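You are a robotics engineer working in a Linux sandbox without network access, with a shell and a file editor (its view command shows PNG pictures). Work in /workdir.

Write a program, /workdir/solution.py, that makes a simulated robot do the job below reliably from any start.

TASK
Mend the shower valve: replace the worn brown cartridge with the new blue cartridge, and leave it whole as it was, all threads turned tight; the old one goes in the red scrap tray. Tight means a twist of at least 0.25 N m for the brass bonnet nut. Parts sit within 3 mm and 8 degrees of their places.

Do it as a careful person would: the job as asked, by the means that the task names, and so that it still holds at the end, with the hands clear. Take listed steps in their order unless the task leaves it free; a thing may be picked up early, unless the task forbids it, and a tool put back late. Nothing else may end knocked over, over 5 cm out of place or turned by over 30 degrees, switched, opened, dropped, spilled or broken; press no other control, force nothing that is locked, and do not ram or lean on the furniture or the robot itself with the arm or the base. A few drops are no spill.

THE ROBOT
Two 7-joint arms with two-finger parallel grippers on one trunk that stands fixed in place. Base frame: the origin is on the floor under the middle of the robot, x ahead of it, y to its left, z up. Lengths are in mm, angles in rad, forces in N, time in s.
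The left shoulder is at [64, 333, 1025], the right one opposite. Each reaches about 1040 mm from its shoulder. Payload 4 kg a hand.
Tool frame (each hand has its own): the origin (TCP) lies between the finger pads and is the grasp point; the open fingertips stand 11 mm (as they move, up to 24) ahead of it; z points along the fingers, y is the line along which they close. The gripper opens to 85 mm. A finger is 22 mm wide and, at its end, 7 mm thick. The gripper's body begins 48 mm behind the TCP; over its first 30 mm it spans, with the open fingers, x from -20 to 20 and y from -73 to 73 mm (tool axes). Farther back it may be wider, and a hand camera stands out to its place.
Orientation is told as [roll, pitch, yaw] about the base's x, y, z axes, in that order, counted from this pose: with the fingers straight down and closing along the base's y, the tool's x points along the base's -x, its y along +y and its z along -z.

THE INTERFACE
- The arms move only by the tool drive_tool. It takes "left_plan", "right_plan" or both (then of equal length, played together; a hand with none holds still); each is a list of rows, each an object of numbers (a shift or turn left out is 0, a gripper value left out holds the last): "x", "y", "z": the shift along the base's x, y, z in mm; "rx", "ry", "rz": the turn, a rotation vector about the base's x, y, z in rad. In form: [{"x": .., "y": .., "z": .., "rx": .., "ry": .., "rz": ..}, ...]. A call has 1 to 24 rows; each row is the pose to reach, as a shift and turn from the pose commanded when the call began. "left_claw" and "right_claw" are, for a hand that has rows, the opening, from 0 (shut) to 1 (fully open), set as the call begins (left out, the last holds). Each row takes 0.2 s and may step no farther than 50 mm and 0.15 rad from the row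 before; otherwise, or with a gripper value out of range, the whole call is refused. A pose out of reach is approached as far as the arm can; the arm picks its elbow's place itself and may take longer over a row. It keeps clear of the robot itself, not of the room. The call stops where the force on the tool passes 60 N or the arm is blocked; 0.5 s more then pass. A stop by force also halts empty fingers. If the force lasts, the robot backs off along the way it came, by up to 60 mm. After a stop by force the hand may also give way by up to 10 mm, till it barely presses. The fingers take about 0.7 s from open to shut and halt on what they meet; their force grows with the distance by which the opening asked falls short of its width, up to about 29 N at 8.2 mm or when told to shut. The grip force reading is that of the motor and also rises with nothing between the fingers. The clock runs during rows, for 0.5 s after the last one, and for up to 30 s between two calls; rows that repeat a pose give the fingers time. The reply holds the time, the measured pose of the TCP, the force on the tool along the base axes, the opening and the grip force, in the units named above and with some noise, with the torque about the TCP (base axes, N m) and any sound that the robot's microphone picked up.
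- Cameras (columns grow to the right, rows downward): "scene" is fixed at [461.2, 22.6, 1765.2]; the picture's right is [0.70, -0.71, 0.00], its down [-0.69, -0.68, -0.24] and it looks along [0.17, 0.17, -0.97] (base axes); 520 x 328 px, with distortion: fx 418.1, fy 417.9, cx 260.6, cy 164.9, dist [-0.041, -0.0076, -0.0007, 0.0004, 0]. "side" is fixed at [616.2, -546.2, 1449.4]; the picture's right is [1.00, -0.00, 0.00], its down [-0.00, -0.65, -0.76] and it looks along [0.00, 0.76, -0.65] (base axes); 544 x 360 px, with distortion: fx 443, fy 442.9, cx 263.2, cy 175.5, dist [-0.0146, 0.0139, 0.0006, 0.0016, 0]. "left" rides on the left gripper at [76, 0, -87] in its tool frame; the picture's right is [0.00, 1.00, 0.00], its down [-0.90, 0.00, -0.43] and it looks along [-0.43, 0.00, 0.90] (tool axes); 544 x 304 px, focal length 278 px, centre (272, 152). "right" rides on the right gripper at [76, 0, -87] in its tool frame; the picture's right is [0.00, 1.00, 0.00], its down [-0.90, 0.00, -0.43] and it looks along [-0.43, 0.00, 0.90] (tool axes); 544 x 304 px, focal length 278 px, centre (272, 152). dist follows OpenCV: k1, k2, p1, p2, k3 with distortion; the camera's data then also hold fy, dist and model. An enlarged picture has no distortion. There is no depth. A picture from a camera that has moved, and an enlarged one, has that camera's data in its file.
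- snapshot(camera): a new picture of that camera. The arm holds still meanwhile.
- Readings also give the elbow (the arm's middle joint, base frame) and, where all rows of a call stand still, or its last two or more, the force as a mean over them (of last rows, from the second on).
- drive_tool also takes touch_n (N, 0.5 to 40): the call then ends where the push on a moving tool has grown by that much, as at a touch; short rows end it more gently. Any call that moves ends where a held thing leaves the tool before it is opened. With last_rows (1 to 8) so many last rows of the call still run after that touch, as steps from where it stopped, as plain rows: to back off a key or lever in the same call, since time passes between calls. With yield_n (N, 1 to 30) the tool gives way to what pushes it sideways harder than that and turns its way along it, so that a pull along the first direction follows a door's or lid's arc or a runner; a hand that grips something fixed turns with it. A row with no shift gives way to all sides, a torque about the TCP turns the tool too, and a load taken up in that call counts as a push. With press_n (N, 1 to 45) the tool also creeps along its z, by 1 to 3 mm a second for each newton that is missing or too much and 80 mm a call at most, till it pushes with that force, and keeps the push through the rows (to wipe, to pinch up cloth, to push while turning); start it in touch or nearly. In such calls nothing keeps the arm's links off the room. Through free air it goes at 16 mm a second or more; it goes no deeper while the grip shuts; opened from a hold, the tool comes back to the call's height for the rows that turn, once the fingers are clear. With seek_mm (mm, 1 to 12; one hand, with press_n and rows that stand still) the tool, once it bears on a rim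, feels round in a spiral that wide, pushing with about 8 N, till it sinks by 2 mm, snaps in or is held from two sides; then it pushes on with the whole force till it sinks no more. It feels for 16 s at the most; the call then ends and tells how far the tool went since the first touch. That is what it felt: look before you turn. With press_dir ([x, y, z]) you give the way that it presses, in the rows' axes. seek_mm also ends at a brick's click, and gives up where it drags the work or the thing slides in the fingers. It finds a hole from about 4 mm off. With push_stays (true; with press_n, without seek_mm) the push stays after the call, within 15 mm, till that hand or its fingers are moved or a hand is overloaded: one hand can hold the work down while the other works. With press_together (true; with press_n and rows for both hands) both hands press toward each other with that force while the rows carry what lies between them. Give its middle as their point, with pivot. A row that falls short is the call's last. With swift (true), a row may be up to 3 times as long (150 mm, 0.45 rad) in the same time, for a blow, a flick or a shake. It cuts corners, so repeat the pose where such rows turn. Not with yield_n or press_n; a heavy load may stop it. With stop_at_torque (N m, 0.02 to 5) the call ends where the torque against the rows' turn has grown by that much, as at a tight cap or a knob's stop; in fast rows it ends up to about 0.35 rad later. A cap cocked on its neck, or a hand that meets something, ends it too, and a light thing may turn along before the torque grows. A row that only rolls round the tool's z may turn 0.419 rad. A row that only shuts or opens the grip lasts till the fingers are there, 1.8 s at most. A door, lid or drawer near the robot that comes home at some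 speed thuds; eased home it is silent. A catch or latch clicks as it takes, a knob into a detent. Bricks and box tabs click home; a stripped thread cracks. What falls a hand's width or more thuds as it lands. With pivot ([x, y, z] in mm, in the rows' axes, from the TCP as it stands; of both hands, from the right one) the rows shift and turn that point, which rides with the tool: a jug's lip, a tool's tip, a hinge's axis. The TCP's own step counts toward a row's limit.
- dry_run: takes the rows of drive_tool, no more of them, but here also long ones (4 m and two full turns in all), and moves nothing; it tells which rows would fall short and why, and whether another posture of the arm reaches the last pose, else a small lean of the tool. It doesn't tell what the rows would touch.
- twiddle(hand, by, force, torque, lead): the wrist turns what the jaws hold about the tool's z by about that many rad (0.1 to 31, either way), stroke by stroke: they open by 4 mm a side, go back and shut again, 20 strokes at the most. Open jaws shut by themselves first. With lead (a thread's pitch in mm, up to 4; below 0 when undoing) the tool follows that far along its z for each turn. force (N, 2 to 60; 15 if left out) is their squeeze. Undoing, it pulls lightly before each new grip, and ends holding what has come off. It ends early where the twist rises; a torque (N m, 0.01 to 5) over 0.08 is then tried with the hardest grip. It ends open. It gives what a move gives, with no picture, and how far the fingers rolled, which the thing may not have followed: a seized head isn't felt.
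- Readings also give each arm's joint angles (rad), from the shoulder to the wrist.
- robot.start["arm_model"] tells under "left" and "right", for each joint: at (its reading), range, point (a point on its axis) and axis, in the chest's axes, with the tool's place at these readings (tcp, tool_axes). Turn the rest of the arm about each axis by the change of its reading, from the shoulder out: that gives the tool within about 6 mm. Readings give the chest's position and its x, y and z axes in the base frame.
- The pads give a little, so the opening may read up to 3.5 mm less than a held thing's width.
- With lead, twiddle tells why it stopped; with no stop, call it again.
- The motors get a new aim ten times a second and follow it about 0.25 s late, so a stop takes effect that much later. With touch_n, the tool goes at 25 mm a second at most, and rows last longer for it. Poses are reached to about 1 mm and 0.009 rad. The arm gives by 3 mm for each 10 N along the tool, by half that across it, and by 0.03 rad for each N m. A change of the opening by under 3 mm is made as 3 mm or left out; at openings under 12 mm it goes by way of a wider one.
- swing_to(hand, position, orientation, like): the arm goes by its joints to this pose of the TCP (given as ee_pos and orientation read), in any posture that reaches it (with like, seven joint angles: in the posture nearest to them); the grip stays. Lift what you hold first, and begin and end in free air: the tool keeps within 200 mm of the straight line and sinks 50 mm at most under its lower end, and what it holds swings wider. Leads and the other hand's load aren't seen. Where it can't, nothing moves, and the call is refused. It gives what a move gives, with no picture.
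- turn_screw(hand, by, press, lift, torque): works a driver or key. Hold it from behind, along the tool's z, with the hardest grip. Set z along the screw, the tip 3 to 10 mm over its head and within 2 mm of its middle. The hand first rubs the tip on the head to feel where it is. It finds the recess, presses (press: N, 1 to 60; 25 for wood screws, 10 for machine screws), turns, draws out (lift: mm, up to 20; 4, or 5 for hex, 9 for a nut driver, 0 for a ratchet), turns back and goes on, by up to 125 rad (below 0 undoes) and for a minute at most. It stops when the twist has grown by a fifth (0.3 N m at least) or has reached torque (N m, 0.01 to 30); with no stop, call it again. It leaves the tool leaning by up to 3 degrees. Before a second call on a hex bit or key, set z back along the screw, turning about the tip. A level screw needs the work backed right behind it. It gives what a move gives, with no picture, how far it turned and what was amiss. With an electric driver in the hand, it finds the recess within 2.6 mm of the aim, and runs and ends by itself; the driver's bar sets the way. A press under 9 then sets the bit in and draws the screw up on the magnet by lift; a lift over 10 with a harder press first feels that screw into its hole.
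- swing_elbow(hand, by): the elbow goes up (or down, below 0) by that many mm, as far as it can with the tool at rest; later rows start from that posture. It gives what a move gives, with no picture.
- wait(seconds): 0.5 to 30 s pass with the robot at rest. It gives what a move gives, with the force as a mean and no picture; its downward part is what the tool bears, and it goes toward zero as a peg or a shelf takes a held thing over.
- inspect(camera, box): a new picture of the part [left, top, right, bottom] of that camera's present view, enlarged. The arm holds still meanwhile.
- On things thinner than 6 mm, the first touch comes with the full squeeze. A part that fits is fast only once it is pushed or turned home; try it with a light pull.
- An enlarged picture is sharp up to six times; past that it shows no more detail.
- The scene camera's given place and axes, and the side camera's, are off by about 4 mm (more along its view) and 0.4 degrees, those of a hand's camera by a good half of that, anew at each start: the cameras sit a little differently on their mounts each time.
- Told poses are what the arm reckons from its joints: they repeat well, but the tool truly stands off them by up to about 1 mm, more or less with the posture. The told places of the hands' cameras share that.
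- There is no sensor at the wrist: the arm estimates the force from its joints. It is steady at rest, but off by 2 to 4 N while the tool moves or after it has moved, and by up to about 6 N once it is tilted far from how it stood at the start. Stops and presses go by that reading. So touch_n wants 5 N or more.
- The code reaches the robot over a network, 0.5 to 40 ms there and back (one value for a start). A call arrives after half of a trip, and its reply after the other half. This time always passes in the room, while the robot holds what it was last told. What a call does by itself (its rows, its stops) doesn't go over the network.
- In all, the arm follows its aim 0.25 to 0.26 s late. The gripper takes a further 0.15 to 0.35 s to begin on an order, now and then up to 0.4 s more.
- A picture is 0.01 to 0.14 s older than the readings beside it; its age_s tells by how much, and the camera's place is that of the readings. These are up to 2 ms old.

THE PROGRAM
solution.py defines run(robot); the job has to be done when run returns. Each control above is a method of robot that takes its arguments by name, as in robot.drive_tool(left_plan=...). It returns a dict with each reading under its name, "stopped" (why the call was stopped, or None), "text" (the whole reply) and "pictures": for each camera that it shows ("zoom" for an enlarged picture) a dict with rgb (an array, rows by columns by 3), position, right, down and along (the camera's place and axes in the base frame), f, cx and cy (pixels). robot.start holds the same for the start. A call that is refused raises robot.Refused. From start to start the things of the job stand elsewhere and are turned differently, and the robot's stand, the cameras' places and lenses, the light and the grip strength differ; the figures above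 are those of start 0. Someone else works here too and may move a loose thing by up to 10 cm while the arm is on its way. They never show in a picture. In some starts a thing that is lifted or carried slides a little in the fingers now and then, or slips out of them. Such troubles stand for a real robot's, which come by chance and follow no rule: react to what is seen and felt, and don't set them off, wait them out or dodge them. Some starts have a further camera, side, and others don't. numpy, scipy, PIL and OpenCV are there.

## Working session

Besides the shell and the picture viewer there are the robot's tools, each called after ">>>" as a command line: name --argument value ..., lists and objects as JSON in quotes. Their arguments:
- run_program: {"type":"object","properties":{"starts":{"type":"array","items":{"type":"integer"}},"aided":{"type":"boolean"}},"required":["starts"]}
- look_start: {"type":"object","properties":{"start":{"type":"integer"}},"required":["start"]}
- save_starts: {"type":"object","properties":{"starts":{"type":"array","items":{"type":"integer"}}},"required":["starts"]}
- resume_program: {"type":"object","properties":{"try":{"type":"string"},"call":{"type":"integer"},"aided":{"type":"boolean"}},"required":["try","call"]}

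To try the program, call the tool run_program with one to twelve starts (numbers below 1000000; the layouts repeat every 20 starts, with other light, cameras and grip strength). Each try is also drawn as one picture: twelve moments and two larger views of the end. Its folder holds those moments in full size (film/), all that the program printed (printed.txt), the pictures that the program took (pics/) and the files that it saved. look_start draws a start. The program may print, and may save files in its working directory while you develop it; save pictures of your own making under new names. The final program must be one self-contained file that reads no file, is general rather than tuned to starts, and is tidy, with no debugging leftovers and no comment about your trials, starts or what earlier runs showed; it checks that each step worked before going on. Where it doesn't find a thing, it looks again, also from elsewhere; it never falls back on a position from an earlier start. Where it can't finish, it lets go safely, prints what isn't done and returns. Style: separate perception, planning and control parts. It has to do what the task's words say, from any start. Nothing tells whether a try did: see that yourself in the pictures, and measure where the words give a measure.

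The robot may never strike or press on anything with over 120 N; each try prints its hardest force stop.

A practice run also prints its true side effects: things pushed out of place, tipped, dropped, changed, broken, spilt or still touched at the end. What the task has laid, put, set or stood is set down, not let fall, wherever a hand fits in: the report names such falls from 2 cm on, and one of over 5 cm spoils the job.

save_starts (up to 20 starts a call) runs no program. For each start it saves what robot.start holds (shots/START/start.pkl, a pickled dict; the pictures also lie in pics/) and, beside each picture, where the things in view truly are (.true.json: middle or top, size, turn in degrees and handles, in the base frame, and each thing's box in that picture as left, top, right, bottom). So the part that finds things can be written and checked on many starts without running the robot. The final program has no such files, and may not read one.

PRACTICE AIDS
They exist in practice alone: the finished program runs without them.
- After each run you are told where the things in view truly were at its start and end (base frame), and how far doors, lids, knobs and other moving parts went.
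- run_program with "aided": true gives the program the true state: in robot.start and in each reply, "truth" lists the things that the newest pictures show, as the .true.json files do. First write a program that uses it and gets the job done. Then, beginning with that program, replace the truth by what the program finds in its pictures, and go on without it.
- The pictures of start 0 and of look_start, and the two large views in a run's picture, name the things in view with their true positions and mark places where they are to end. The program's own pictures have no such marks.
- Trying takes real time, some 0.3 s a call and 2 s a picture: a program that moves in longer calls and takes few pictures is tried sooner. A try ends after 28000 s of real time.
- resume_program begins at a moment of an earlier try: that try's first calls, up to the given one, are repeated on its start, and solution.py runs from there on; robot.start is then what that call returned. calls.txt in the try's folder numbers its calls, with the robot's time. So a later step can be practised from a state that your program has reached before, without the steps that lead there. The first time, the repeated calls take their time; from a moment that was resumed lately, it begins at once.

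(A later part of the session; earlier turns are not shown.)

```bash
cd /workdir && cat src/g_job.py
```

```text
from f_control import *  # dev
# ======================================================================================
# The job
# ======================================================================================

TIGHTENING_TORQUE, LEAST_TORQUE = 0.45, 0.33
ATTEMPTS = 14


class Lookout:
    """Takes the camera to where it sees things, and keeps the bench up to date."""

    def __init__(self, arm, kinematics, parts):
        self.arm, self.kinematics, self.camera = arm, kinematics, Camera(arm)
        self.bench = self.planner = self.views = None
        self.parts = parts

    def travel(self, pose, opening=FULL_OPENING):
        """Moves the empty hand."""
        start = self.arm.pose
        if self.bench is None or self.bench.ground is None:
            poses = list(self.kinematics.path(start, pose, 35))
        else:
            poses = self.planner.route(start, pose, hand_cloud(FULL_OPENING), margin=25, pace=35)
        self.arm.fly(poses, opening=opening)

    def lean_elbow(self):
        angles = self.arm.read("joint angles")
        eased = None if self.kinematics.is_easy(angles) else self.kinematics.eased(angles)
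        if eased is not None:
            self.arm.swing(eased)

    def overview(self, place):
        views = []
        for pose in survey_poses(place, self.kinematics.shoulder):
            self.travel(pose)
            views.append(self.camera.wide())
            self.lean_elbow()
        return views

    def find_valve(self):
        """Finds the valve, and calibrates the camera on it."""
        in_reach = self.kinematics.shoulder + (480, -170, -215)
        self.arm.follow([pose_of(self.arm.pose[:3, :3], in_reach + (-100, 50, 300))])
        self.arm.follow([turn(Z * self.arm.read("joint angles")[6] * share, self.arm.pose[:3, 3]) @ self.arm.pose
                         for share in (0.5, 1)])
        self.lean_elbow()
        for offset in ((0, 0, 0), (-60, 30, 0), (100, 0, 0), (0, -250, 0)):
            score, place = locate_valve(self.overview(in_reach + offset), in_reach + offset)
            if score > 0.4 and self.measure_valve(place):
                return
        raise Unfinished("the valve was not found")

    def measure_valve(self, place):
        handle, plate, sleeve = outer = self.parts[:3]
        view = self.camera.close(place + handle.seat * Z, 85)
        self.bench = Bench(upright(place, lever_yaw(view, place + handle.seat * Z)), self.parts)
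        self.planner = Planner(self.kinematics, self.bench, self.camera.mount)
        for part in outer:
            part.pose = self.bench.seat_of(part)
        self.survey()
        views = self.views_of(place + 55 * Z, 55, count=5, spread=0.7)
        sizes = [(5, 5, 5, 0.01, 0.01, 0.05), (5, 5, 5, 0, 0, 0), (5, 5, 5, 0, 0, 0)]
        error, poses = calibrate(views, [(part.shape, part.pose, freedom_along(np.eye(4), size))
                                         for part, size in zip(outer, sizes)])
        if min(rate(views, part.shape, pose) for part, pose in zip(outer[:2], poses)) < 0.45:
            self.bench = None
            return False
        self.camera.error = error
        flange = (poses[1][:3, 3] - plate.seat * Z + poses[2][:3, 3] - sleeve.seat * Z) / 2
        self.bench.valve = upright(flange, yaw_of(poses[0]))
        for part in self.parts[:5]:
            part.pose = self.bench.seat_of(part)
        return True

    def survey(self):
        self.views = self.overview(self.bench.valve[:3, 3])
        self.bench.find_tray(self.views)
        self.bench.map_table(self.views)

    def views_of(self, point, radius, count=2, screens=(), **options):
        views = []
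        for pose in self.planner.looks(point, count, self.arm.pose, **options):
            self.travel(pose)
            views.append(self.camera.close(point, radius, screens))
            self.lean_elbow()
        return views

    def is_shown(self, views, part, score, pose):
        """Whether a fit is good. The two cartridges differ by their colour alone."""
        return (score > part.least_score and not self.bench.is_sunk(part.shape, pose)
                and (self.bench.blueness(views, part.shape, pose) > 0.06) == (part.colour == "blue"))

    def examine(self, part, guess, count=2):
        """Looks for a part about where it is thought to be. Gives whether it is there."""
        part.pose, part.heading = guess, yaw_of(guess)
        views = self.views_of(part.middle, part.shape.radius + 12, count, self.bench.things(part))
        score, pose = fit_near(views, part, guess) if views else (0, None)
        part.pose = pose if self.is_shown(views, part, score, pose) else None
        return part.pose is not None

    def find(self, part, earlier_views):
        """Searches the table for a part: in the last survey, then in one from farther back."""
        if not self.follow_leads(part, self.views, earlier_views):
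            views = self.overview(self.bench.valve[:3, 3] + 110 * X)
            self.bench.map_table(self.views + views)
            if not self.follow_leads(part, views, views):
                raise Unfinished(f"the {part.name} was not found")

    def follow_leads(self, part, wide_views, earlier_views):
        for lead in self.bench.leads(part, wide_views, earlier_views):
            views = self.views_of(lead, 80, screens=self.bench.things(part), distance=230, margin=70)
            for fit, place in ((fit_lying, np.r_[lead[:2], self.bench.level]), (fit_tumbled, lead + 15 * Z)):
                score, pose = fit(views, part, place) if views else (0, None)
                if self.is_shown(views, part, score, pose) and self.examine(part, pose):
                    self.bench.map_table(self.views + wide_views)
                    return True
        return False


class Fitter:
    """Moves the parts. While one is in the hand, its pose on the bench is None."""

    def __init__(self, arm, lookout, nut):
        self.arm, self.lookout, self.nut = arm, lookout, nut
        self.camera, self.bench, self.planner = lookout.camera, lookout.bench, lookout.planner
        self.grip = self.held = None
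        self.is_tight = True

    # ---- Where parts are to go: for each place, the choices and whether the part is there

    def on_table(self, part):
        return tilt_of(part.pose) < 0.1 and abs(part.pose[2, 3] - self.bench.level) < 5

    def in_tray(self, part):
        if self.bench.tray is None:
            return False
        points = apply(inverse(self.bench.tray) @ part.pose, part.shape.points)
        return np.all(np.abs(points.mean(0)[:2]) < (48, 38)) and points[:, 2].min() < TRAY_FLOOR + 5

    def on_seat(self, part):
        miss = inverse(self.bench.seat_of(part)) @ part.pose
        return (np.hypot(*miss[:2, 3]) < 2.3 and abs(miss[2, 3]) < 2.3 and tilt_of(miss) < 0.08
                and (self.is_tight or part is not self.nut)
                and (part.is_round or abs(yaw_of(miss)) < (0.2 if part.is_keyed else 0.11)))

    def park(self, part):
        self.move(part, self.planner.spots, self.on_table)

    def scrap(self, part):
        self.move(part, self.tray_spots, self.in_tray)

    def mount(self, part):
        self.move(part, self.planner.seats, self.on_seat)

    def tray_spots(self, part):
        if self.bench.tray is None:
            raise Mishap("the tray was not seen")
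        return self.planner.tray_spots(part)

    def move(self, part, choices_for, is_there):
        """Moves a part till the camera shows it where it is to be."""
        shunned, earlier_views, troubled = [], None, False
        for attempt in range(ATTEMPTS):
            try:
                if troubled:
                    self.free_hand(part)
                if attempt and part.pose is not None:
                    self.lookout.examine(part, part.pose, count=3)
                self.lookout.survey()
                if part.pose is None:
                    self.lookout.find(part, earlier_views or self.lookout.views)
                earlier_views, troubled = self.lookout.views, False
                if not is_there(part):
                    self.transfer(part, choices_for, shunned)
                if part.pose is not None and is_there(part):
                    return
            except Mishap as mishap:
                print(f"With the {part.name}: {mishap}.")
                troubled = True
        raise Unfinished(f"the {part.name} could not be brought to its place")

    def transfer(self, part, choices_for, shunned):
        """Moves a part once. The grip stays among the shunned ones unless all goes well."""
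        choices = self.take(part, choices_for, shunned)
        if choices is None:
            self.drag(part)
            return
        self.lift(part)
        target = self.planner.placing(part, self.grip._replace(pose=inverse(self.held)), choices)
        if target is None:
            raise Mishap("it lies too awkwardly in the hand")
        self.carry(part, target)
        if self.bench.is_on_axis(target):
            self.insert(part, target)
            self.release(part)
            part.pose = target
            if part is self.nut:
                self.tighten()
        else:
            self.set_down(part, target)
            part.pose = part.settled(self.release(part))
        shunned.pop()
        self.lookout.examine(part, part.pose)

    def drag(self, part):
        """Draws a part that cannot be gripped into the open, with the fingertips on its top."""
        tool, way = self.planner.drag_for(part) or (None, None)
        if tool is None or self.in_tray(part):
            raise Mishap("the hand finds no way to it")
        self.lookout.travel(shift(15 * Z) @ tool, opening=0)
        if self.lower_to_touch(40):
            rows = [np.r_[share * way, 0, 0, 0] for share in np.linspace(0, 1, 12)]
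            self.arm.drive(rows, press_n=7, press_dir=[0, 0, -1])
        self.arm.nudge(50 * Z, pace=10)
        self.lookout.examine(part, shift(0.75 * way) @ part.pose)

    def free_hand(self, part):
        """Lets go safely after a mishap, and notes where the part may be."""
        if self.held is not None and self.is_holding():
            part.pose = part.settled(self.put_aside(part))
            return
        if self.held is not None:
            pose, self.held = self.arm.pose @ self.held, None
            if self.bench.is_on_axis(pose):
                part.pose = pose_of(pose[:3, :3], self.bench.seat_of(part)[:3, 3])
            else:
                part.pose = shift(-self.gap_below(part, pose) * Z) @ pose
        self.arm.set_opening(min(self.arm.opening + 12, FULL_OPENING))
        self.arm.nudge(-45 * self.arm.pose[:3, 2], touch_n=20)

    def put_aside(self, part):
        """Sets the held part down on the table as it hangs, and gives its pose there."""
        try:
            self.raise_clear(part)
            attitude = pose_of((self.arm.pose @ self.held)[:3, :3])
            target = self.planner.placing(part, self.grip._replace(pose=inverse(self.held)),
                                          self.planner.spots(part, [(attitude, 0)]))
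            if target is not None:
                self.carry(part, target)
            self.lower_to_touch(200)
        except Mishap as mishap:
            print(f"With the {part.name}: {mishap}.")
        return self.release(part)

    # ---- Taking

    def take(self, part, choices_for, shunned):
        """Grips a part, and gives the choices of where to bring it in that grip, or None without one."""
        for _ in range(5):
            choices = choices_for(part)
            grip = self.planner.grip_for(part, choices, shunned) if choices else None
            if grip is None:
                grip, choices = self.planner.detour_for(part, shunned) or (None, None)
            if grip is None:
                return None
            shunned.append(grip)
            self.lookout.travel(part.pose @ grip.pose @ shift(-grip.backoff * Z), grip.opening)
            shunned.pop()
            if self.lies_still(part):
                break
        self.grip = grip
        shunned.append(grip)
        if part is self.nut and self.bench.is_on_axis(part.pose):
            self.unscrew()
        else:
            self.close_on(part)
        return choices

    def close_on(self, part):
        wanted = part.pose @ self.grip.pose
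        touched = self.arm.follow([wanted @ shift(-self.grip.backoff * Z), wanted], pace=8, touch_n=10)
        if touched and np.linalg.norm((wanted - self.arm.pose)[:3, 3]) > 3:
            raise Mishap("the fingers met something on their way")
        if touched:
            self.arm.nudge(1.5 * Z)
        self.shut_fingers()
        miss = inverse(self.arm.pose) @ wanted
        swing = turn_between(np.eye(4), miss) * Y
        self.held, part.pose = shift(miss[:3, 3] * (1, 0, 1)) @ turn(swing) @ inverse(self.grip.pose), None

    def lies_still(self, part):
        """Looks at a part again from over it. Gives whether it is where it was last seen."""
        score, pose = fit_slid(self.camera.close(part.middle, part.shape.radius + 15, self.bench.things(part)), part)
        if score < part.least_score - 0.05:
            part.pose = None
            raise Mishap("it is no longer where it was")
        moved = np.abs(apply(pose, part.shape.points) - apply(part.pose, part.shape.points)).max()
        part.pose = pose
        return moved < 2.5

    def shut_fingers(self):
        self.arm.set_opening(0)
        if not -5.5 < self.arm.opening - self.grip.width < 3.5:
            raise Mishap("the fingers did not close on it as they should")

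    def is_holding(self):
        return self.arm.opening > 2.5 and self.arm.read("grip_force") > 10

    def check_hold(self, part):
        """Measures how the part lies in the hand."""
        if not self.is_holding():
            raise Slip("it is no longer between the fingers")
        view = self.camera.close(apply(self.arm.pose @ self.held, part.shape.middle), part.shape.radius + 8)
        score, held = fit_held(view, part, self.camera.tool_of(view), self.held, self.grip.reach)
        if score < part.least_score - 0.1:
            raise Mishap("the camera does not show how it lies in the hand")
        self.held = held

    # ---- Carrying

    def gap_below(self, part, pose):
        return self.bench.clearance(self.bench.heights(), part.solid, [pose])[0]

    def raise_clear(self, part):
        """Draws the held part straight up till it is clear of all under it. Gives whether it had to."""
        missing = 14 - self.gap_below(part, self.arm.pose @ self.held)
        if missing > 4 and self.arm.nudge(missing * Z):
            raise Mishap("it does not come free")
        return missing > 4

    def lift(self, part):
        while self.raise_clear(part):
            self.check_hold(part)

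    def carry(self, part, target):
        """Brings the held part to just over where it is to go."""
        above = shift((14 - min(self.gap_below(part, target), 0)) * Z) @ target
        cloud = np.concatenate([hand_cloud(self.grip.width), apply(self.held, part.solid)])
        self.arm.fly(self.planner.route(self.arm.pose, above @ inverse(self.held), cloud, 14, 20, low=True), 20)
        self.check_hold(part)

    # ---- Setting down and fitting

    def foot(self):
        return (self.arm.pose @ self.held)[:3, 3]

    def lower_to_touch(self, depth, force=6):
        """Lowers the hand by so much at most, slowly at the end. Gives whether it touched."""
        touched = depth > 14 and self.arm.nudge((12 - depth) * Z, touch_n=force)
        return bool(touched or self.arm.nudge(-min(depth, 12) * Z, pace=2, touch_n=force))

    def set_down(self, part, target):
        if self.bench.tray is not None and np.hypot(*(target - self.bench.tray)[:2, 3]) < 60:
            before = self.bench.tray
            if self.bench.find_tray([self.camera.wide()]) and np.hypot(*(before - self.bench.tray)[:2, 3]) > 12:
                target = shift((self.bench.tray - before)[:3, 3]) @ target
                self.carry(part, target)
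        self.arm.follow([shift(10 * Z) @ target @ inverse(self.held)], pace=8, touch_n=8)
        if not self.lower_to_touch(24) or self.foot()[2] - target[2, 3] > 12:
            raise Mishap("it did not come to rest where it should")

    def insert(self, part, target):
        home = target[2, 3] + (THREAD_LENGTH if part is self.nut else 0)
        for _ in range(3):
            self.line_up(part, target)
            if self.slide_home(part, home):
                return
            self.lift(part)
        raise Mishap("it does not go onto the valve")

    def line_up(self, part, target):
        """Brings the part's foot over the valve's axis. The arm heeds small shifts best while it moves."""
        self.arm.follow([shift((self.foot()[2] - target[2, 3]) * Z) @ target @ inverse(self.held)])
        for gap in (10, 8, 6, 4.5, 3, 2):
            miss = np.r_[target[:2, 3], self.bench.valve[2, 3] + part.entry + gap] - self.foot()
            if self.arm.nudge(miss, touch_n=8):
                return

    def slide_home(self, part, home):
        """Lowers the part to its seat, feeling for the way where it sticks. Gives whether it got there."""
        def is_home():
            self.lower_to_touch(self.foot()[2] - home + 5)
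            is_inside = self.foot()[2] < self.bench.valve[2, 3] + part.entry - 3
            if part.push and is_inside:
                self.arm.nudge((home - self.foot()[2] - 25) * Z, pace=3, touch_n=part.push)
            return self.foot()[2] < home + 4

        if is_home():
            return True
        self.arm.nudge(2 * Z)
        self.arm.drive([np.zeros(6)] * 4, press_n=12, press_dir=[0, 0, -1], seek_mm=3)
        for swing in (0, 0.07, -0.14, 0.21, -0.28):
            if swing:
                self.arm.nudge(3 * Z)
                self.arm.follow([turn(Z * swing, self.foot()) @ self.arm.pose], stop_at_torque=0.2)
            if is_home():
                return True
        return False

    def release(self, part):
        """Opens the hand and backs off, out of the way of a part that is to tip over. Gives the pose
        in which the part was left."""
        pose, self.held = self.arm.pose @ self.held, None
        room = part.shape.radius * 1.5 * (1 < tilt_of(pose) < part.righting_tilt)
        self.arm.set_opening(self.grip.opening)
        self.arm.nudge(-(self.grip.backoff + room) * self.arm.pose[:3, 2], pace=10)
        return pose

    # ---- The bonnet nut

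    def around_nut(self):
        """Brings the open fingers round the nut, with the wrist in the middle of its range."""
        height = self.nut.seat + THREAD_LENGTH + 5 + fingertips_ahead(self.grip.width)
        poses = [self.bench.valve @ upright(height * Z, yaw) @ DOWN for yaw in round_about(12)]
        pose = min(poses, key=lambda option: abs(self.lookout.kinematics.twist(option)))
        if self.arm.pose[2, 3] > pose[2, 3] + 15:
            self.lookout.travel(shift(35 * Z) @ pose, self.grip.opening)
        if self.arm.follow([pose], pace=8, opening=self.grip.opening, touch_n=10):
            raise Mishap("the fingers met something on their way")
        return pose

    def unscrew(self):
        """Undoes the nut by half turns, with a light pull after each, and ends holding it."""
        middle, self.is_tight = self.around_nut(), False
        for stroke in range(24):
            if stroke == 12:
                self.arm.follow([middle])
                self.arm.call("twiddle", hand=self.arm.hand, by=-3, lead=-THREAD_PITCH, force=60)
            start = turn(-Z * np.pi / 2, middle[:3, 3]) @ middle
            self.arm.follow([middle, start], opening=self.grip.opening)
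            self.shut_fingers()
            height = self.arm.pose[2, 3]
            self.arm.roll(np.pi, rise=THREAD_PITCH / 2 + 1.5, stop_at_torque=1.5)
            self.arm.nudge(4 * Z, pace=2)
            if self.arm.pose[2, 3] - height > 4.5:
                loose = self.bench.seat_of(self.nut) @ shift(THREAD_LENGTH * Z)
                self.held, self.nut.pose = inverse(middle) @ loose, None
                return
            self.arm.nudge(-5.5 * Z)
            self.arm.set_opening(self.grip.opening)
        raise Unfinished("the bonnet nut does not come off")

    def tighten(self):
        """Screws the nut down till the twist has risen to the tightening torque."""
        for _ in range(8):
            self.around_nut()
            stopped = self.arm.call("twiddle", hand=self.arm.hand, by=8, lead=THREAD_PITCH, force=30,
                                    torque=TIGHTENING_TORQUE)
            slipping = re.search(r"at about ([\d.]+) N m", stopped or "")
            if stopped and "rose to the torque" in stopped or slipping and float(slipping[1]) > LEAST_TORQUE:
                self.is_tight = True
                self.arm.set_opening(self.grip.opening)
                self.arm.nudge(40 * Z, pace=10)
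                return
        raise Mishap("it does not turn tight")


def run(robot):
    arm, idle_arm = Arm(robot, "left"), Arm(robot, "right")
    kinematics = Kinematics(robot.start["arm_model"]["left"], np.array(robot.start["chest position"]))
    handle, plate, sleeve, nut, old, new = parts = make_parts()
    lookout = Lookout(arm, kinematics, parts)
    tasks = [(f"take off the {part.name}", Fitter.park, part) for part in (handle, plate, sleeve, nut)]
    tasks += [("put the old cartridge in the tray", Fitter.scrap, old)]
    tasks += [(f"fit the {part.name}", Fitter.mount, part) for part in (new, nut, sleeve, plate, handle)]
    fitter = None
    try:
        idle_arm.follow([pose_of(idle_arm.pose[:3, :3], kinematics.shoulder * (1, -1, 1) + (240, -70, 125))])
        lookout.find_valve()
        lookout.survey()
        lookout.find(new, lookout.views)
        fitter = Fitter(arm, lookout, nut)
        while tasks:
            _, action, part = tasks[0]
            action(fitter, part)
            tasks.pop(0)
        print("The valve is mended.")
    except (Mishap, Unfinished, robot.Refused) as trouble:
        print(f"Stopped: {trouble}. Not done: {'; '.join(task[0] for task in tasks)}.")
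        if fitter is not None:
            with contextlib.suppress(Mishap, robot.Refused):
                fitter.free_hand(tasks[0][2])
```

```bash
cd /workdir && cat src/e_plan.py
```

```text
from d_bench import *  # dev
# ======================================================================================
# Planning: postures, grips, places and routes
# ======================================================================================

DOWN = pose_of(np.diag([1.0, -1, -1]))  # the fingers down, the camera on the side away from the robot

# The pose is the tool's in the part's frame. The pads bear so far (reach) ahead of the TCP, and
# backoff is the way to just clear of the part.
Grip = namedtuple("Grip", "pose width opening reach backoff cost")


class Kinematics:
    """The left arm's geometry, with its elbow leant inwards, away from what stands beside the robot."""

    SWIVEL = 0.6
    EASY_POSTURE = np.array([0.8, 0.8, 0.8, 1.5, -0.6, 1.2, 0])

    def __init__(self, model, chest):
        self.angles, self.axes = np.array(model["at"]), unit(np.array(model["axis"]))
        self.points = np.array(model["point"]) + chest
        self.tool = pose_of(np.array(model["tool_axes"]).T, np.array(model["tcp"]) + chest)
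        self.shoulder = self.points[1]
        corners = [*self.points[[1, 3, 5]], self.tool[:3, 3]]
        self.upper_arm, self.forearm, self.hand = np.linalg.norm(np.diff(corners, axis=0), axis=1)

    def elbow_axes(self, wrist):
        """The way from the shoulder to the wrist, and upwards and inwards square to it."""
        outwards = unit(wrist - self.shoulder)
        inwards = unit(np.cross(outwards, Z))
        return outwards, np.cross(inwards, outwards), inwards

    def posture(self, tools):
        """For tool poses: the elbow's and the wrist's place, and the angles of the wrist's joints."""
        pointing = tools[..., :3, 2]
        wrist = tools[..., :3, 3] - self.hand * pointing
        outwards, upwards, inwards = self.elbow_axes(wrist)
        span = np.linalg.norm(wrist - self.shoulder, axis=-1, keepdims=True)
        along = (span ** 2 + self.upper_arm ** 2 - self.forearm ** 2) / (2 * span)
        aside = np.sqrt(np.maximum(self.upper_arm ** 2 - along ** 2, 1))
        upper_arm = along * outwards + aside * (np.cos(self.SWIVEL) * upwards + np.sin(self.SWIVEL) * inwards)
        forearm = unit(wrist - self.shoulder - upper_arm)
        hinge = unit(np.cross(forearm, pointing))
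        return (self.shoulder + upper_arm, wrist, angle_about(forearm, unit(np.cross(upper_arm, forearm)), hinge),
                angle_between(forearm, pointing), angle_about(pointing, -hinge, tools[..., :3, 1]))

    def twist(self, tools):
        return self.posture(tools)[-1]

    def slack(self, wrist):
        """How much farther the arm can stretch."""
        return self.upper_arm + self.forearm - np.linalg.norm(wrist - self.shoulder, axis=-1)

    def strain(self, tools):
        """How awkward each tool pose is, also a little higher up; infinite where it is out of reach."""
        strains = []
        for raised in (tools, shift(40 * Z) @ tools):
            elbow, wrist, roll, bend, twist = self.posture(raised)
            slack, lean = self.slack(wrist), angle_between(raised[..., :3, 2], -Z)
            to_other_arm = np.linalg.norm(wrist - self.shoulder * (1, -1, 1) - (100, -30, 0), axis=-1)
            possible = ((slack > 12) & (slack < 455) & (wrist[..., 0] > self.shoulder[0] + 100) & (to_other_arm > 240)
                        & (lean < 1.3) & (np.abs(roll) < 2.4) & (bend > 0.35) & (bend < 1.92) & (np.abs(twist) < 2.55))
            strain = (1.2 * lean + 0.06 * twist ** 2 + (np.maximum(50 - slack, 0) / 30) ** 2
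                      + 4 * np.maximum(bend - 1.7, 0) + np.maximum(self.shoulder[0] - elbow[..., 0], 0) / 50)
            strains.append(np.where(possible, strain, np.inf))
        return np.maximum(*strains)

    def line(self, start, end, pace):
        """Poses on the straight line, which turn the wrist the way that keeps it within its range."""
        twists = self.twist(np.array([start, end]))
        plain = [pose @ turn(-Z * twist) for pose, twist in zip((start, end), twists)]
        angle = np.linalg.norm(turn_between(*plain)) + np.ptp(twists)
        count = 2 + int(max(np.linalg.norm((end - start)[:3, 3]) / pace, angle / 0.13))
        return np.array([between(*plain, share) @ turn(Z * np.interp(share, (0, 1), twists))
                         for share in np.linspace(0, 1, count)])

    def path(self, start, end, pace):
        """Poses on the straight line, by way of pointing down if a joint would else meet its stop."""
        poses = self.line(start, end, pace)
        _, wrist, roll, _, twist = self.posture(poses)
        if np.abs(roll).max() < 2.6 and self.slack(wrist).max() < 460:
            return poses
        middle = shift((start + end)[:3, 3] / 2) @ DOWN
        middle = middle @ turn(Z * (twist[[0, -1]].mean() - self.twist(middle)))
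        return np.concatenate([self.line(start, middle, pace), self.line(middle, end, pace)[1:]])

    def forward(self, angles):
        """The tool's pose, the joints' points and the Jacobian (m and rad) at these joint angles."""
        moved, points, axes = np.eye(4), [], []
        for point, axis, change in zip(self.points, self.axes, angles - self.angles):
            points.append(apply(moved, point))
            axes.append(moved[:3, :3] @ axis)
            moved = moved @ turn(axis * change, point)
        tool = moved @ self.tool
        return tool, points, np.hstack([np.cross(axes, tool[:3, 3] - points) / 1000, axes]).T

    def swivel(self, angles):
        points = self.forward(angles)[1]
        _, upwards, inwards = self.elbow_axes(points[5])
        return np.arctan2((points[3] - self.shoulder) @ inwards, (points[3] - self.shoulder) @ upwards)

    def is_easy(self, angles):
        return angles[1] > 0.15 and -0.22 < self.swivel(angles) - self.SWIVEL < 0.35

    def eased(self, angles):
        """Joint angles for the same tool pose with the elbow leant inwards, or None."""
        wanted = self.forward(angles)[0]
        angles = np.r_[self.EASY_POSTURE[:6], self.twist(wanted)]
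        for _ in range(80):
            tool, _, jacobian = self.forward(angles)
            slopes = [(self.swivel(angles + 1e-4 * axis) - self.swivel(angles)) / 1e-4 for axis in np.eye(7)]
            miss = np.r_[(wanted - tool)[:3, 3] / 1000, turn_between(tool, wanted), self.SWIVEL - self.swivel(angles)]
            if np.abs(miss).max() < 1e-3:
                return angles
            step = np.linalg.lstsq(np.vstack([jacobian, slopes]), miss, rcond=None)[0]
            angles = angles + step / max(np.abs(step).max() / 0.1, 1)
        return None


@functools.lru_cache(maxsize=None)
def grips_of(part):
    """All grips in which the hand touches the part with both pads, and with them alone."""
    grips = []
    for hold in part.holds:
        width = round(hold.width)
        pads = [grid(steps(10, 2), [side * (width / 2 - hold.bite)], fingertips_ahead(width) - np.arange(1, 30, 2))
                for side in (1, -1)]
        for axis, pitch, depth in itertools.product(hold.axes, round_about(24), hold.depths):
            pointing = apply(turn(axis * pitch), -Z if abs(axis[2]) < 0.5 else Y)
            tips, reach = hold.centre + pointing * depth, fingertips_ahead(width) - depth
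            pose = pose_of(np.column_stack([np.cross(axis, pointing), axis, pointing]), hold.centre - pointing * reach)
            if any((part.shape.distance(apply(pose, pad)) < 0).sum() < 8 for pad in pads):
                continue
            backoff = ((tips - part.shape.points) @ pointing).max() + 12
            for opening, cost in ((min(width + 22, FULL_OPENING), 0), (width + 8, 0.8)):
                moments = [(width + 3, 0, 0.3), (opening, 0, 2), (opening, backoff / 2, 2)]
                if all(part.shape.distance(apply(pose @ shift(-back * Z), finger_shape(gap).cloud)).min() > least
                       for gap, back, least in moments):
                    cost += hold.cost + 0.05 * (hold.depths[0] - depth)
                    grips.append(Grip(pose, width, opening, reach, backoff, cost))
    return grips


def survey_poses(valve_place, shoulder):
    """Two tool poses from which the camera sees all the table round the valve. The nearer the
    valve, the more the camera looks back at it, which keeps the arm from folding up."""
    poses = []
    for offset, pitch in (((-30, -70, -VALVE_HEIGHT), 0.45), ((-105, 100, -VALVE_HEIGHT), 0.2)):
        aim = valve_place + offset
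        pitch = min(pitch, 0.2 + (aim[0] - shoulder[0] - 335) / 660)
        poses.append(shift(aim) @ turn(-Y * pitch) @ DOWN @ shift((140, 0, -362)))
    return poses


class Planner:
    """Choices are lists of (pose, cost)."""

    def __init__(self, kinematics, bench, mount):
        self.kinematics, self.bench, self.mount = kinematics, bench, mount

    def room_to_wall(self, tools):
        """How much nearer the wrist, the camera and the fingers may come to the wall on the left."""
        balls = np.array([(0, 0, -self.kinematics.hand, 60), (75, 0, -105, 42), (0, 55, -70, 35), (0, -55, -70, 35)])
        return self.bench.wall - tools[..., 1, 3] - (tools[..., 1, :3] @ balls[:, :3].T + balls[:, 3]).max(-1)

    def strain(self, tools):
        return np.where(self.room_to_wall(tools) > 0, self.kinematics.strain(tools), np.inf)

    def costs(self, part, grips, poses, least_gap=1.0):
        """For each grip and each pose of the part: how hard it is to hold it there."""
        tools = np.array(poses)[None] @ np.array([grip.pose for grip in grips])[:, None]
        costs, heights = self.strain(tools), self.bench.heights(part)
        for width, opening in {(grip.width, grip.opening) for grip in grips}:
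            chosen = np.isfinite(costs) & np.array([grip[1:3] == (width, opening) for grip in grips])[:, None]
            if chosen.any():
                shut = finger_shape(width).cloud
                cloud = np.concatenate([shut[np.abs(shut[:, 1]) > width / 2 + 3], hand_cloud(opening)])
                gaps = self.bench.clearance(heights, cloud, tools[chosen])
                costs[chosen] += np.where(gaps > least_gap, np.interp(gaps, (-1, 1, 3), (2, 0.4, 0)), np.inf)
        return costs

    def takings(self, part, shunned):
        """The grips of a part and their costs where it lies; those that failed before cost more."""
        grips = grips_of(part)
        extra = [grip.cost + 3 * sum(np.allclose(grip.pose[:3, :3], other.pose[:3, :3]) for other in shunned)
                 for grip in grips]
        sunk = max(self.bench.level - apply(part.pose, part.shape.points)[:, 2].min(), 0)
        return grips, self.costs(part, grips, [shift(sunk * Z) @ part.pose], least_gap=-0.5)[:, 0] + extra

    def grip_for(self, part, choices, shunned):
        """The best grip to bring a part straight to one of the choices, or None."""
        grips, taking = self.takings(part, shunned)
        order = np.argsort(taking)[:100]
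        poses, extra = zip(*choices)
        totals = taking[order] + (self.costs(part, [grips[index] for index in order], poses) + extra).min(1)
        return grips[order[totals.argmin()]] if np.isfinite(totals.min()) else None

    def detour_for(self, part, shunned):
        """A grip and choices on the table that bring a part nearer to standing upright, or None."""
        grips, taking = self.takings(part, shunned)
        attitudes = [(attitude, 0) for attitude in part.attitudes]
        attitudes += [(leaning, 0.5 + tilt_of(leaning)) for leaning in part.leanings]
        for count in (4, 12):
            choices = self.spots(part, attitudes, count, room=50)
            if not choices or not np.isfinite(taking.min()):
                break
            poses, extra = (np.array(column) for column in zip(*choices))
            holding = self.costs(part, grips, poses)
            regrips = holding + np.array([grip.cost for grip in grips])[:, None] + 4
            rest = np.where(tilt_of(poses) < part.righting_tilt, extra, np.inf)
            for _ in range(4):
                rest = np.minimum(rest, extra + (regrips + (holding + rest).min(1, keepdims=True)).min(0))
            totals = taking + (holding + rest).min(1)
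            if np.isfinite(totals.min()):
                return grips[totals.argmin()], list(zip(poses, rest))
        return None

    def drag_for(self, part):
        """For a part that cannot be gripped where it lies: the tool pose with the shut fingers on
        its top, and the shift that draws it into the open; or None."""
        heights, points = self.bench.heights(part, widen=0), apply(part.pose, part.shape.cloud)
        shifts = [apply(turn(Z * bearing), 45 * X) for bearing in round_about(16)]
        early = self.bench.clearance(heights, points, [shift(0.4 * way) for way in shifts])
        late = self.bench.clearance(self.bench.heights(part, widen=15), points, [shift(way) for way in shifts])
        crowding = ndimage.gaussian_filter(np.minimum(heights - self.bench.level, 40) + 40 * ~self.bench.table, 10)
        top = np.r_[part.middle[:2], points[:, 2].max()]
        leans = [np.eye(4)] + [turn(unit(way) * lean) for way in shifts[::2] for lean in (0.3, 0.6)]
        tools = np.array([shift(top) @ lean @ turn(Z * yaw) @ DOWN @ shift(-fingertips_ahead(0) * Z)
                          for lean in leans for yaw in round_about(8)])
        options = []
        for way, hindrance in zip(shifts, np.maximum(-early, 0) + 0.2 * np.maximum(-late, 0)):
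            costs = hindrance / 4 + crowding[self.bench.cells(top + way)] / 3
            for poses in (tools, shift(way) @ tools):
                costs += np.where(self.bench.clearance(heights, hand_cloud(0), poses) > 0,
                                  self.strain(poses), np.inf)
            options.append((costs.min(), tools[costs.argmin()], way))
        cost, tool, way = min(options, key=lambda option: option[0])
        return (tool, way) if np.isfinite(cost) else None

    def placing(self, part, grip, choices):
        """The best of the choices for a part that is in this grip, or None."""
        if not choices:
            return None
        poses, extra = zip(*choices)
        totals = self.costs(part, [grip], poses)[0] + extra
        return poses[totals.argmin()] if np.isfinite(totals.min()) else None

    def seats(self, part):
        yaws = round_about(12) if part.is_round else [0]
        return [(self.bench.seat_of(part) @ turn(Z * yaw), 0.8 * (yaw != 0)) for yaw in yaws]

    def tray_spots(self, part):
        attitudes = [(np.eye(4), 0)] + [(attitude, 1) for attitude in part.attitudes[1:]]
        spots = [(attitude, cost + np.hypot(x, y) / 40, apply(self.bench.tray, (x, y, TRAY_FLOOR)))
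                 for attitude, cost in attitudes for x, y in grid(steps(24, 24), steps(16, 16))
                 if not cost or x == y == 0]
        return [(part.laid(turn(Z * yaw) @ attitude, place), cost)
                for attitude, cost, place in spots for yaw in round_about(12)]

    def parking_costs(self, part, room):
        """For each cell: how bad it is to stand a part there. It wants to be near the valve, with
        room for the fingers, away from edge and wall, and out of the way of larger parts to come.
        Its way there should not lead to the front, where it would roll off the table if it fell."""
        bench = self.bench
        free = bench.table & (bench.heights(part) < bench.level + 1)
        for other in bench.parts:
            if other.shape.radius > part.shape.radius and other.pose is not None and bench.is_on_axis(other.pose):
                place = bench.places.reshape(-1, 2)[self.parking_costs(other, room).argmin()]
                free &= np.linalg.norm(bench.places - place, axis=2) > other.shape.radius
        to_things, to_edge = (ndimage.distance_transform_edt(mask) * bench.CELL - part.shape.radius
                              for mask in (free, bench.table))
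        to_valve = np.linalg.norm(bench.places - bench.valve[:2, 3], axis=2)
        to_front, to_wall = bench.places[..., 0] - bench.front, bench.wall - bench.places[..., 1]
        tools = np.tile(DOWN, (*free.shape, 1, 1))
        tools[..., :3, 3] = bench.points(bench.level + 40)
        return (to_valve / 150 + np.maximum(to_valve - 270, 0) / 20 + np.maximum(room - to_things, 0) / 15
                + np.maximum(50 - to_edge, 0) / 40 + np.maximum(135 - to_wall, 0) / 25
                + np.maximum(200 - to_front, 0) / 45 + np.where(to_things > 6, self.strain(tools), np.inf))

    def spots(self, part, attitudes=((np.eye(4), 0),), count=3, room=35):
        """Free places on the table, for a part in one of these attitudes (each with its cost)."""
        costs = self.parking_costs(part, room)
        choices, least = [], costs.min()
        for _ in range(count):
            cell = np.unravel_index(costs.argmin(), costs.shape)
            if np.isfinite(costs[cell]):
                place = np.r_[self.bench.places[cell], self.bench.level]
                choices += [(part.laid(turn(Z * yaw) @ attitude, place), costs[cell] - least + cost)
                            for attitude, cost in attitudes for yaw in round_about(12)]
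                costs[np.linalg.norm(self.bench.places - place[:2], axis=2) < 70] = np.inf
        return choices

    def looks(self, point, count, start, distance=180, margin=25, spread=0.5):
        """Tool poses that show a point to the camera from sides that differ by about the spread."""
        sideways = unit(np.cross(point - self.kinematics.shoulder, Z))
        options = list(itertools.product((0, 0.25, 0.5, 0.75), round_about(12), (0, 35, 70, 120)))
        tools = np.array([shift(point) @ turn(sideways * lean) @ turn(Z * yaw) @ DOWN
                          @ shift(-apply(self.mount, (distance + further) * Z)) for lean, yaw, further in options])
        gaps = self.bench.clearance(self.bench.heights(widen=12), hand_cloud(FULL_OPENING), tools)
        costs = np.where(gaps > margin, 0.5 * self.strain(tools) + np.array(options)[:, 2] / 100, np.inf)
        sights, twists = unit((tools @ self.mount)[:, :3, 3] - point), self.kinematics.twist(tools)
        chosen, novelty, twist = [], np.full(len(tools), spread), self.kinematics.twist(start)
        while len(chosen) < count and np.isfinite(costs.min()):
            best = np.argmin(costs + 0.1 * np.abs(twists - twist) - 3 * novelty)
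            chosen.append(tools[best])
            novelty, twist = np.minimum(novelty, angle_between(sights, sights[best])), twists[best]
        return chosen[:1] + sorted(chosen[1:], key=self.kinematics.twist)

    def route(self, start, end, cloud, margin, pace, low=False):
        """Poses from start to end that keep a cloud in the tool frame over all between the walls.
        A low route is no higher than it has to be, so that nothing can fall far."""
        poses = self.kinematics.path(start, end, pace)
        poses[:, 1, 3] += np.minimum(self.room_to_wall(poses), 0)
        heights = self.bench.heights(widen=15)
        heights[heights > self.bench.level + Bench.WALL - 1] = self.bench.level
        needed = ndimage.maximum_filter1d(poses[:, 2, 3] + margin - self.bench.clearance(heights, cloud, poses), 3)
        needed = np.minimum(np.maximum.accumulate(needed), np.maximum.accumulate(needed[::-1])[::-1])
        poses[:, 2, 3] = needed if low else np.maximum(poses[:, 2, 3], needed)
        return [*poses, end]
```

```bash
cd /workdir && ls runs | tail -30; ls runs/*035*28* 2>/dev/null; cat dev/story.py; cat dev/wrap.py; cat dev/drop.py
```

```text
032_start58
032_start59
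032_start60
032_start61
032_start62
032_start63
033_start23
033_start25
033_start26
033_start27
033_start30
033_start31
033_start33
033_start34
034_start23
034_start25
034_start27
034_start33
034_start35
034_start36
034_start38
034_start39
035_start20
035_start21
035_start24
035_start25
035_start27
035_start28
035_start29
035_start32
calls.txt
f014_lying.pkl
f016_near.pkl
f019_slid.pkl
f020_held.pkl
f023_near.pkl
f027_lying.pkl
f029_near.pkl
f030_slid.pkl
f031_held.pkl
f032_held.pkl
f034_near.pkl
f037_near.pkl
f040_slid.pkl
f041_held.pkl
f042_held.pkl
f045_near.pkl
f049_lying.pkl
f051_near.pkl
f052_slid.pkl
f053_held.pkl
f054_held.pkl
f056_near.pkl
f059_near.pkl
f062_slid.pkl
f063_held.pkl
f064_held.pkl
film
film.png
log.txt
pics
printed.txt
solution.py
v001.pkl
v002.pkl
v003.pkl
v004.pkl
v005.pkl
v006.pkl
v007.pkl
v008.pkl
v009.pkl
v010.pkl
v011.pkl
v012.pkl
v013.pkl
v014.pkl
v015.pkl
v016.pkl
v017.pkl
v018.pkl
v019.pkl
v020.pkl
v021.pkl
v022.pkl
v023.pkl
v024.pkl
v025.pkl
v026.pkl
v027.pkl
v028.pkl
v029.pkl
v030.pkl
v031.pkl
v032.pkl
v033.pkl
v034.pkl
v035.pkl
v036.pkl
v037.pkl
v038.pkl
v039.pkl
v040.pkl
v041.pkl
v042.pkl
v043.pkl
v044.pkl
v045.pkl
v046.pkl
v047.pkl
v048.pkl
v049.pkl
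v050.pkl
v051.pkl
v052.pkl
v053.pkl
v054.pkl
v055.pkl
v056.pkl
v057.pkl
v058.pkl
v059.pkl
v060.pkl
v061.pkl
v062.pkl
v063.pkl
v064.pkl
import sys,re,glob
for d in sys.argv[1:]:
  for f in sorted(glob.glob(f'/workdir/runs/{d}/log.txt')):
    out=[]; cur=''
    def flush():
        if cur and re.search('DROP|!',cur): out.append(cur)
    for l in open(f):
        l=l.strip()
        if l.startswith('> move'): flush(); cur=' '.join(l.split()[4:])+' '+l.split()[2]+':'
        elif l.startswith('= DROP'): cur+=' DROP'+re.search(r'\[.*\]',l)[0]
        elif l.startswith('PRINT With'):
            if 'dropped' not in l: cur+=' !'+l.split(': ',1)[1][:70]
        elif re.match('= fit_(near|lying|tumbled)',l):
            m=re.search(r'fit_(\w+).* v\[(\d+).*\] s(\S+) .*?tilt (\d+)(?:.*err \[(.*?)\].*T.tilt (\d+))?',l)
            e=max(abs(float(x)) for x in m[5].split()) if m[5] else -1
            cur+=f' {m[1][0].upper()}{m[2]}({m[3].lstrip("0")} t{m[4]}'+(f' ERR{e:.0f} T{m[6]})' if e>3 else ')')
        elif l.startswith('= detour'): cur+=' detour'+('None' if 'None' in l else '')
        elif l.startswith('> drag'): cur+=' drag'
        elif l.startswith('= home False'): cur+=' !nothome'
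        elif l.startswith('END') or l.startswith('PRINT Stopped') or 'Error' in l: flush(); cur=''; out.append(l[:110])
    print('##',f.split('/')[-2]); print('\n'.join(out))
# ---- development wrapper: logging only
import pickle, time, traceback, os
_LOG=open('log.txt','a'); _S=dict(n=0,pic=0,depth=0,truth={},clock=0)
def log(*a):
    _LOG.write(' '.join(map(str,a))+'\n'); _LOG.flush()
_print=print
def print(*a): _print(*a); log('PRINT',*a)
def r1(a,n=1): return '['+' '.join(f'{x:.{n}f}' for x in np.ravel(a))+']'
_NAMES={'handle':'lever','trim plate':'round','sleeve':'chrome','bonnet nut':'brass','old cartridge':'worn','new cartridge':'new blue'}
def _tr(part):
    for n,t in _S['truth'].items():
        if n.startswith(_NAMES[part.name]): return t
def _cmp(part,pose):
    t=_tr(part)
    if pose is None: return 'None'
    s=f'{r1(pose[:3,3])} yaw {np.degrees(yaw_of(pose)):.1f} tilt {np.degrees(tilt_of(pose)):.1f}'
    if t: s+=f" | err {r1(apply(pose,part.shape.middle)-t['centre'])} yaw {np.degrees(wrap(yaw_of(pose)-np.radians(t['yaw']-90))):.0f} T.tilt {t['tilt']}"
    return s
class Spy:
    def __init__(s,r): s.r=r; s.start=r.start; s.Refused=r.Refused
    def __getattr__(s,name):
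        def f(**k):
            res=getattr(s.r,name)(**k); _S['n']+=1
            t=res.get('truth')
            if t: _S['truth'].update({x['name']:x for x in (t if isinstance(t,list) else t.get('things',[])) if 'centre' in x})
            if 'left_ee_pos' in res:
                _S['clock']=res['clock']; o={a:b for a,b in k.items() if not a.endswith('plan') and a not in('hand','like','position','orientation')}
                pl=k.get('left_plan'); last=r1([pl[-1].get(c,0) for c in('x','y','z')])+f'x{len(pl)}' if pl else name
                log(f"      c{_S['n']} t{res['clock']:.0f}",last,' '.join(f'{a.replace("left_","")}={b:.2g}' if isinstance(b,float) else f'{a}={b}' for a,b in o.items()),'->',r1(res['left_ee_pos']),r1(res['left_orientation'],2),'F',r1(res['left_force'],0),'T',res['left_ft_torque'][2],'w',res['left_grip_width'],res['left_grip_force'],'q',r1(res['left_joint angles']),(res['stopped'] or '')[:150],
                    *[l[:200] for l in res['text'].split('\n') if any(w in l.lower() for w in('sound','heard','short of','fell short','rolled'))])
            return res
        return f
def _wrap(owner,name,after):
    g=getattr(owner,name) if owner else globals()[name]
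    def f(*a,**k):
        t=time.process_time(); res=g(*a,**k); after(res,time.process_time()-t,*a,**k); return res
    setattr(owner,name,f) if owner else globals().__setitem__(name,f)
def _enter(owner,name):
    g=getattr(owner,name)
    def f(self,*a,**k):
        log(f"> {name} c{_S['n']} t{_S['clock']:.0f}",*[x.name for x in a if isinstance(x,Part)]); return g(self,*a,**k)
    setattr(owner,name,f)
def _saw(v,dt,cam,pic,screens):
    _S['pic']+=1; v.tag=_S['pic']
    d={k:x for k,x in pic.items() if k!='rgb'}; d.update(jpg=cv2.imencode('.png',np.ascontiguousarray(pic['rgb'][:,:,::-1]))[1],error=cam.error,tool=cam.tool_of(v),opening=cam.arm.opening,truth=list(_S['truth'].values()),screens=[([n for n,x in globals().items() if x is s][0],p) for s,p in v.screens[:-1]])
    pickle.dump(d,open(f'v{v.tag:03d}.pkl','wb'))
_wrap(Camera,'view_of',_saw)
def _fit(name):
    def after(res,dt,views,part,*a):
        vs=views if isinstance(views,list) else [views]; pose=a[0]@res[1] if name=='fit_held' else res[1]
        pickle.dump((name,[v.tag for v in vs],part.name,a,part.pose,pose),open(f'f{vs[-1].tag:03d}{name[3:]}.pkl','wb'))
        log(f'  = {name} {part.name} v{[v.tag for v in vs]} s{res[0]:.2f}',_cmp(part,pose),*(['| held',r1(res[1][:3,3]),'d',r1((res[1]-a[1])[:3,3]),r1(np.degrees(turn_between(a[1],res[1]))),*(['Td',r1(apply(inverse(a[0]),_tr(part)['centre'])-apply(a[1],part.shape.middle))] if _tr(part) else [])] if name=='fit_held' else []),f'{dt:.1f}s')
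    _wrap(None,name,after)
for _n in('fit_near','fit_slid','fit_held','fit_lying','fit_tumbled'): _fit(_n)
_wrap(None,'locate_valve',lambda res,dt,*a:log('  = valve',round(res[0],2),r1(res[1])))
_wrap(None,'calibrate',lambda res,dt,vs,th:log('  = calib',r1(res[0][:3,3]),r1(np.degrees(turn_between(np.eye(4),res[0])),2),*[r1(p[:3,3])+f'{rate(vs,t[0],p):.2f}' for p,t in zip(res[1],th)],f'{np.degrees(yaw_of(res[1][0])):.1f}'))
_wrap(Bench,'find_tray',lambda res,dt,b,vs:log('    tray',res,b.tray is not None and r1(b.tray[:2,3],0),[v.tag for v in vs]))
_wrap(Bench,'leads',lambda res,dt,*a:log('  = leads',*[r1(x,0) for x in res]))
def _g(g): return 'None' if g is None else f'w{g.width} z{r1(g.pose[:3,2],2)} y{r1(g.pose[:3,1],2)} at{r1(g.pose[:3,3],0)} cost{g.cost:.1f}'
_wrap(Planner,'grip_for',lambda res,dt,*a:log('  = grip',_g(res),f'{dt:.1f}s'))
_wrap(Planner,'detour_for',lambda res,dt,*a:log('  = detour',_g(res and res[0]),f'{dt:.1f}s'))
_wrap(Planner,'placing',lambda res,dt,*a:log('  = placing',res is not None and (r1(res[:3,3],0),round(np.degrees(yaw_of(res))),round(np.degrees(tilt_of(res))))))
_wrap(Fitter,'line_up',lambda res,dt,f,part,target:log('  = lined',r1(f.foot()-target[:3,3],2),f'tilt {np.degrees(tilt_of(f.arm.pose@f.held)):.1f}'))
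_wrap(Fitter,'slide_home',lambda res,dt,f,part,home:log('  = home',res,f'{f.foot()[2]-home:.1f}',r1(f.arm.read('force'),0)))
for _n in('move','free_hand','drag','put_aside','unscrew','tighten','insert','set_down','carry','lift'): _enter(Fitter,_n)
_enter(Lookout,'find')
_run=run
def run(robot):
    try: _run(Spy(robot))
    except Exception: log(traceback.format_exc()); _print('CRASH',traceback.format_exc()[-300:])
    log('END',_S['n'],_S['clock'])
# ---- development: let parts fall on purpose, to practise the recovery
_D=dict(rng=None,armed=False,count={})
_carry,_fly=Fitter.carry,Arm.fly
def _carry2(self,part,target):
    if _D['rng'] is None: _D['rng']=np.random.default_rng(int(abs(self.arm.robot.start['left_ee_pos'][0]*1000+self.arm.robot.start['pictures']['left']['rgb'].sum())))
    key=(part.name,self.is_tight,self.bench.parts[5].pose is not None or part.name.startswith('new')); key=(key[0],key[2])
    if key not in _D['count']:
        _D['count'][key]=1; _D['armed']=_D['rng'].random()<.6 and self.grip.width
    return _carry(self,part,target)
def _fly2(self,poses,pace=40,**o):
    if not _D['armed']: return _fly(self,poses,pace,**o)
    w,_D['armed']=_D['armed'],False; rng=_D['rng']
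    path=[self.pose]
    for p in poses:
        n=int(np.linalg.norm((p-path[-1])[:3,3])/pace)+1; a=path[-1]; path+=[between(a,p,(i+1)/n) for i in range(n)]
    k=rng.integers(1,len(path)-1); self.follow(path[1:k+1],pace)
    rest=path[k+1:k+4]
    if rng.random()<.3:
        R=turn(unit(np.r_[rng.normal(size=2),0])*.35)[:3,:3]; up=shift(20*Z)
        self.follow([up@path[k],up@pose_of(R@path[k][:3,:3],path[k][:3,3])]); rest=[up@pose_of(R@p[:3,:3],p[:3,3]) for p in rest]
    log('  = DROP at',r1(self.pose[:3,3],0),k,len(path))
    self.follow(rest,pace,opening=min(w+20,85)); self.nudge(25*Z,pace=20); self.set_opening(0)
    raise Slip('dropped')
Fitter.carry,Arm.fly=_carry2,_fly2
```

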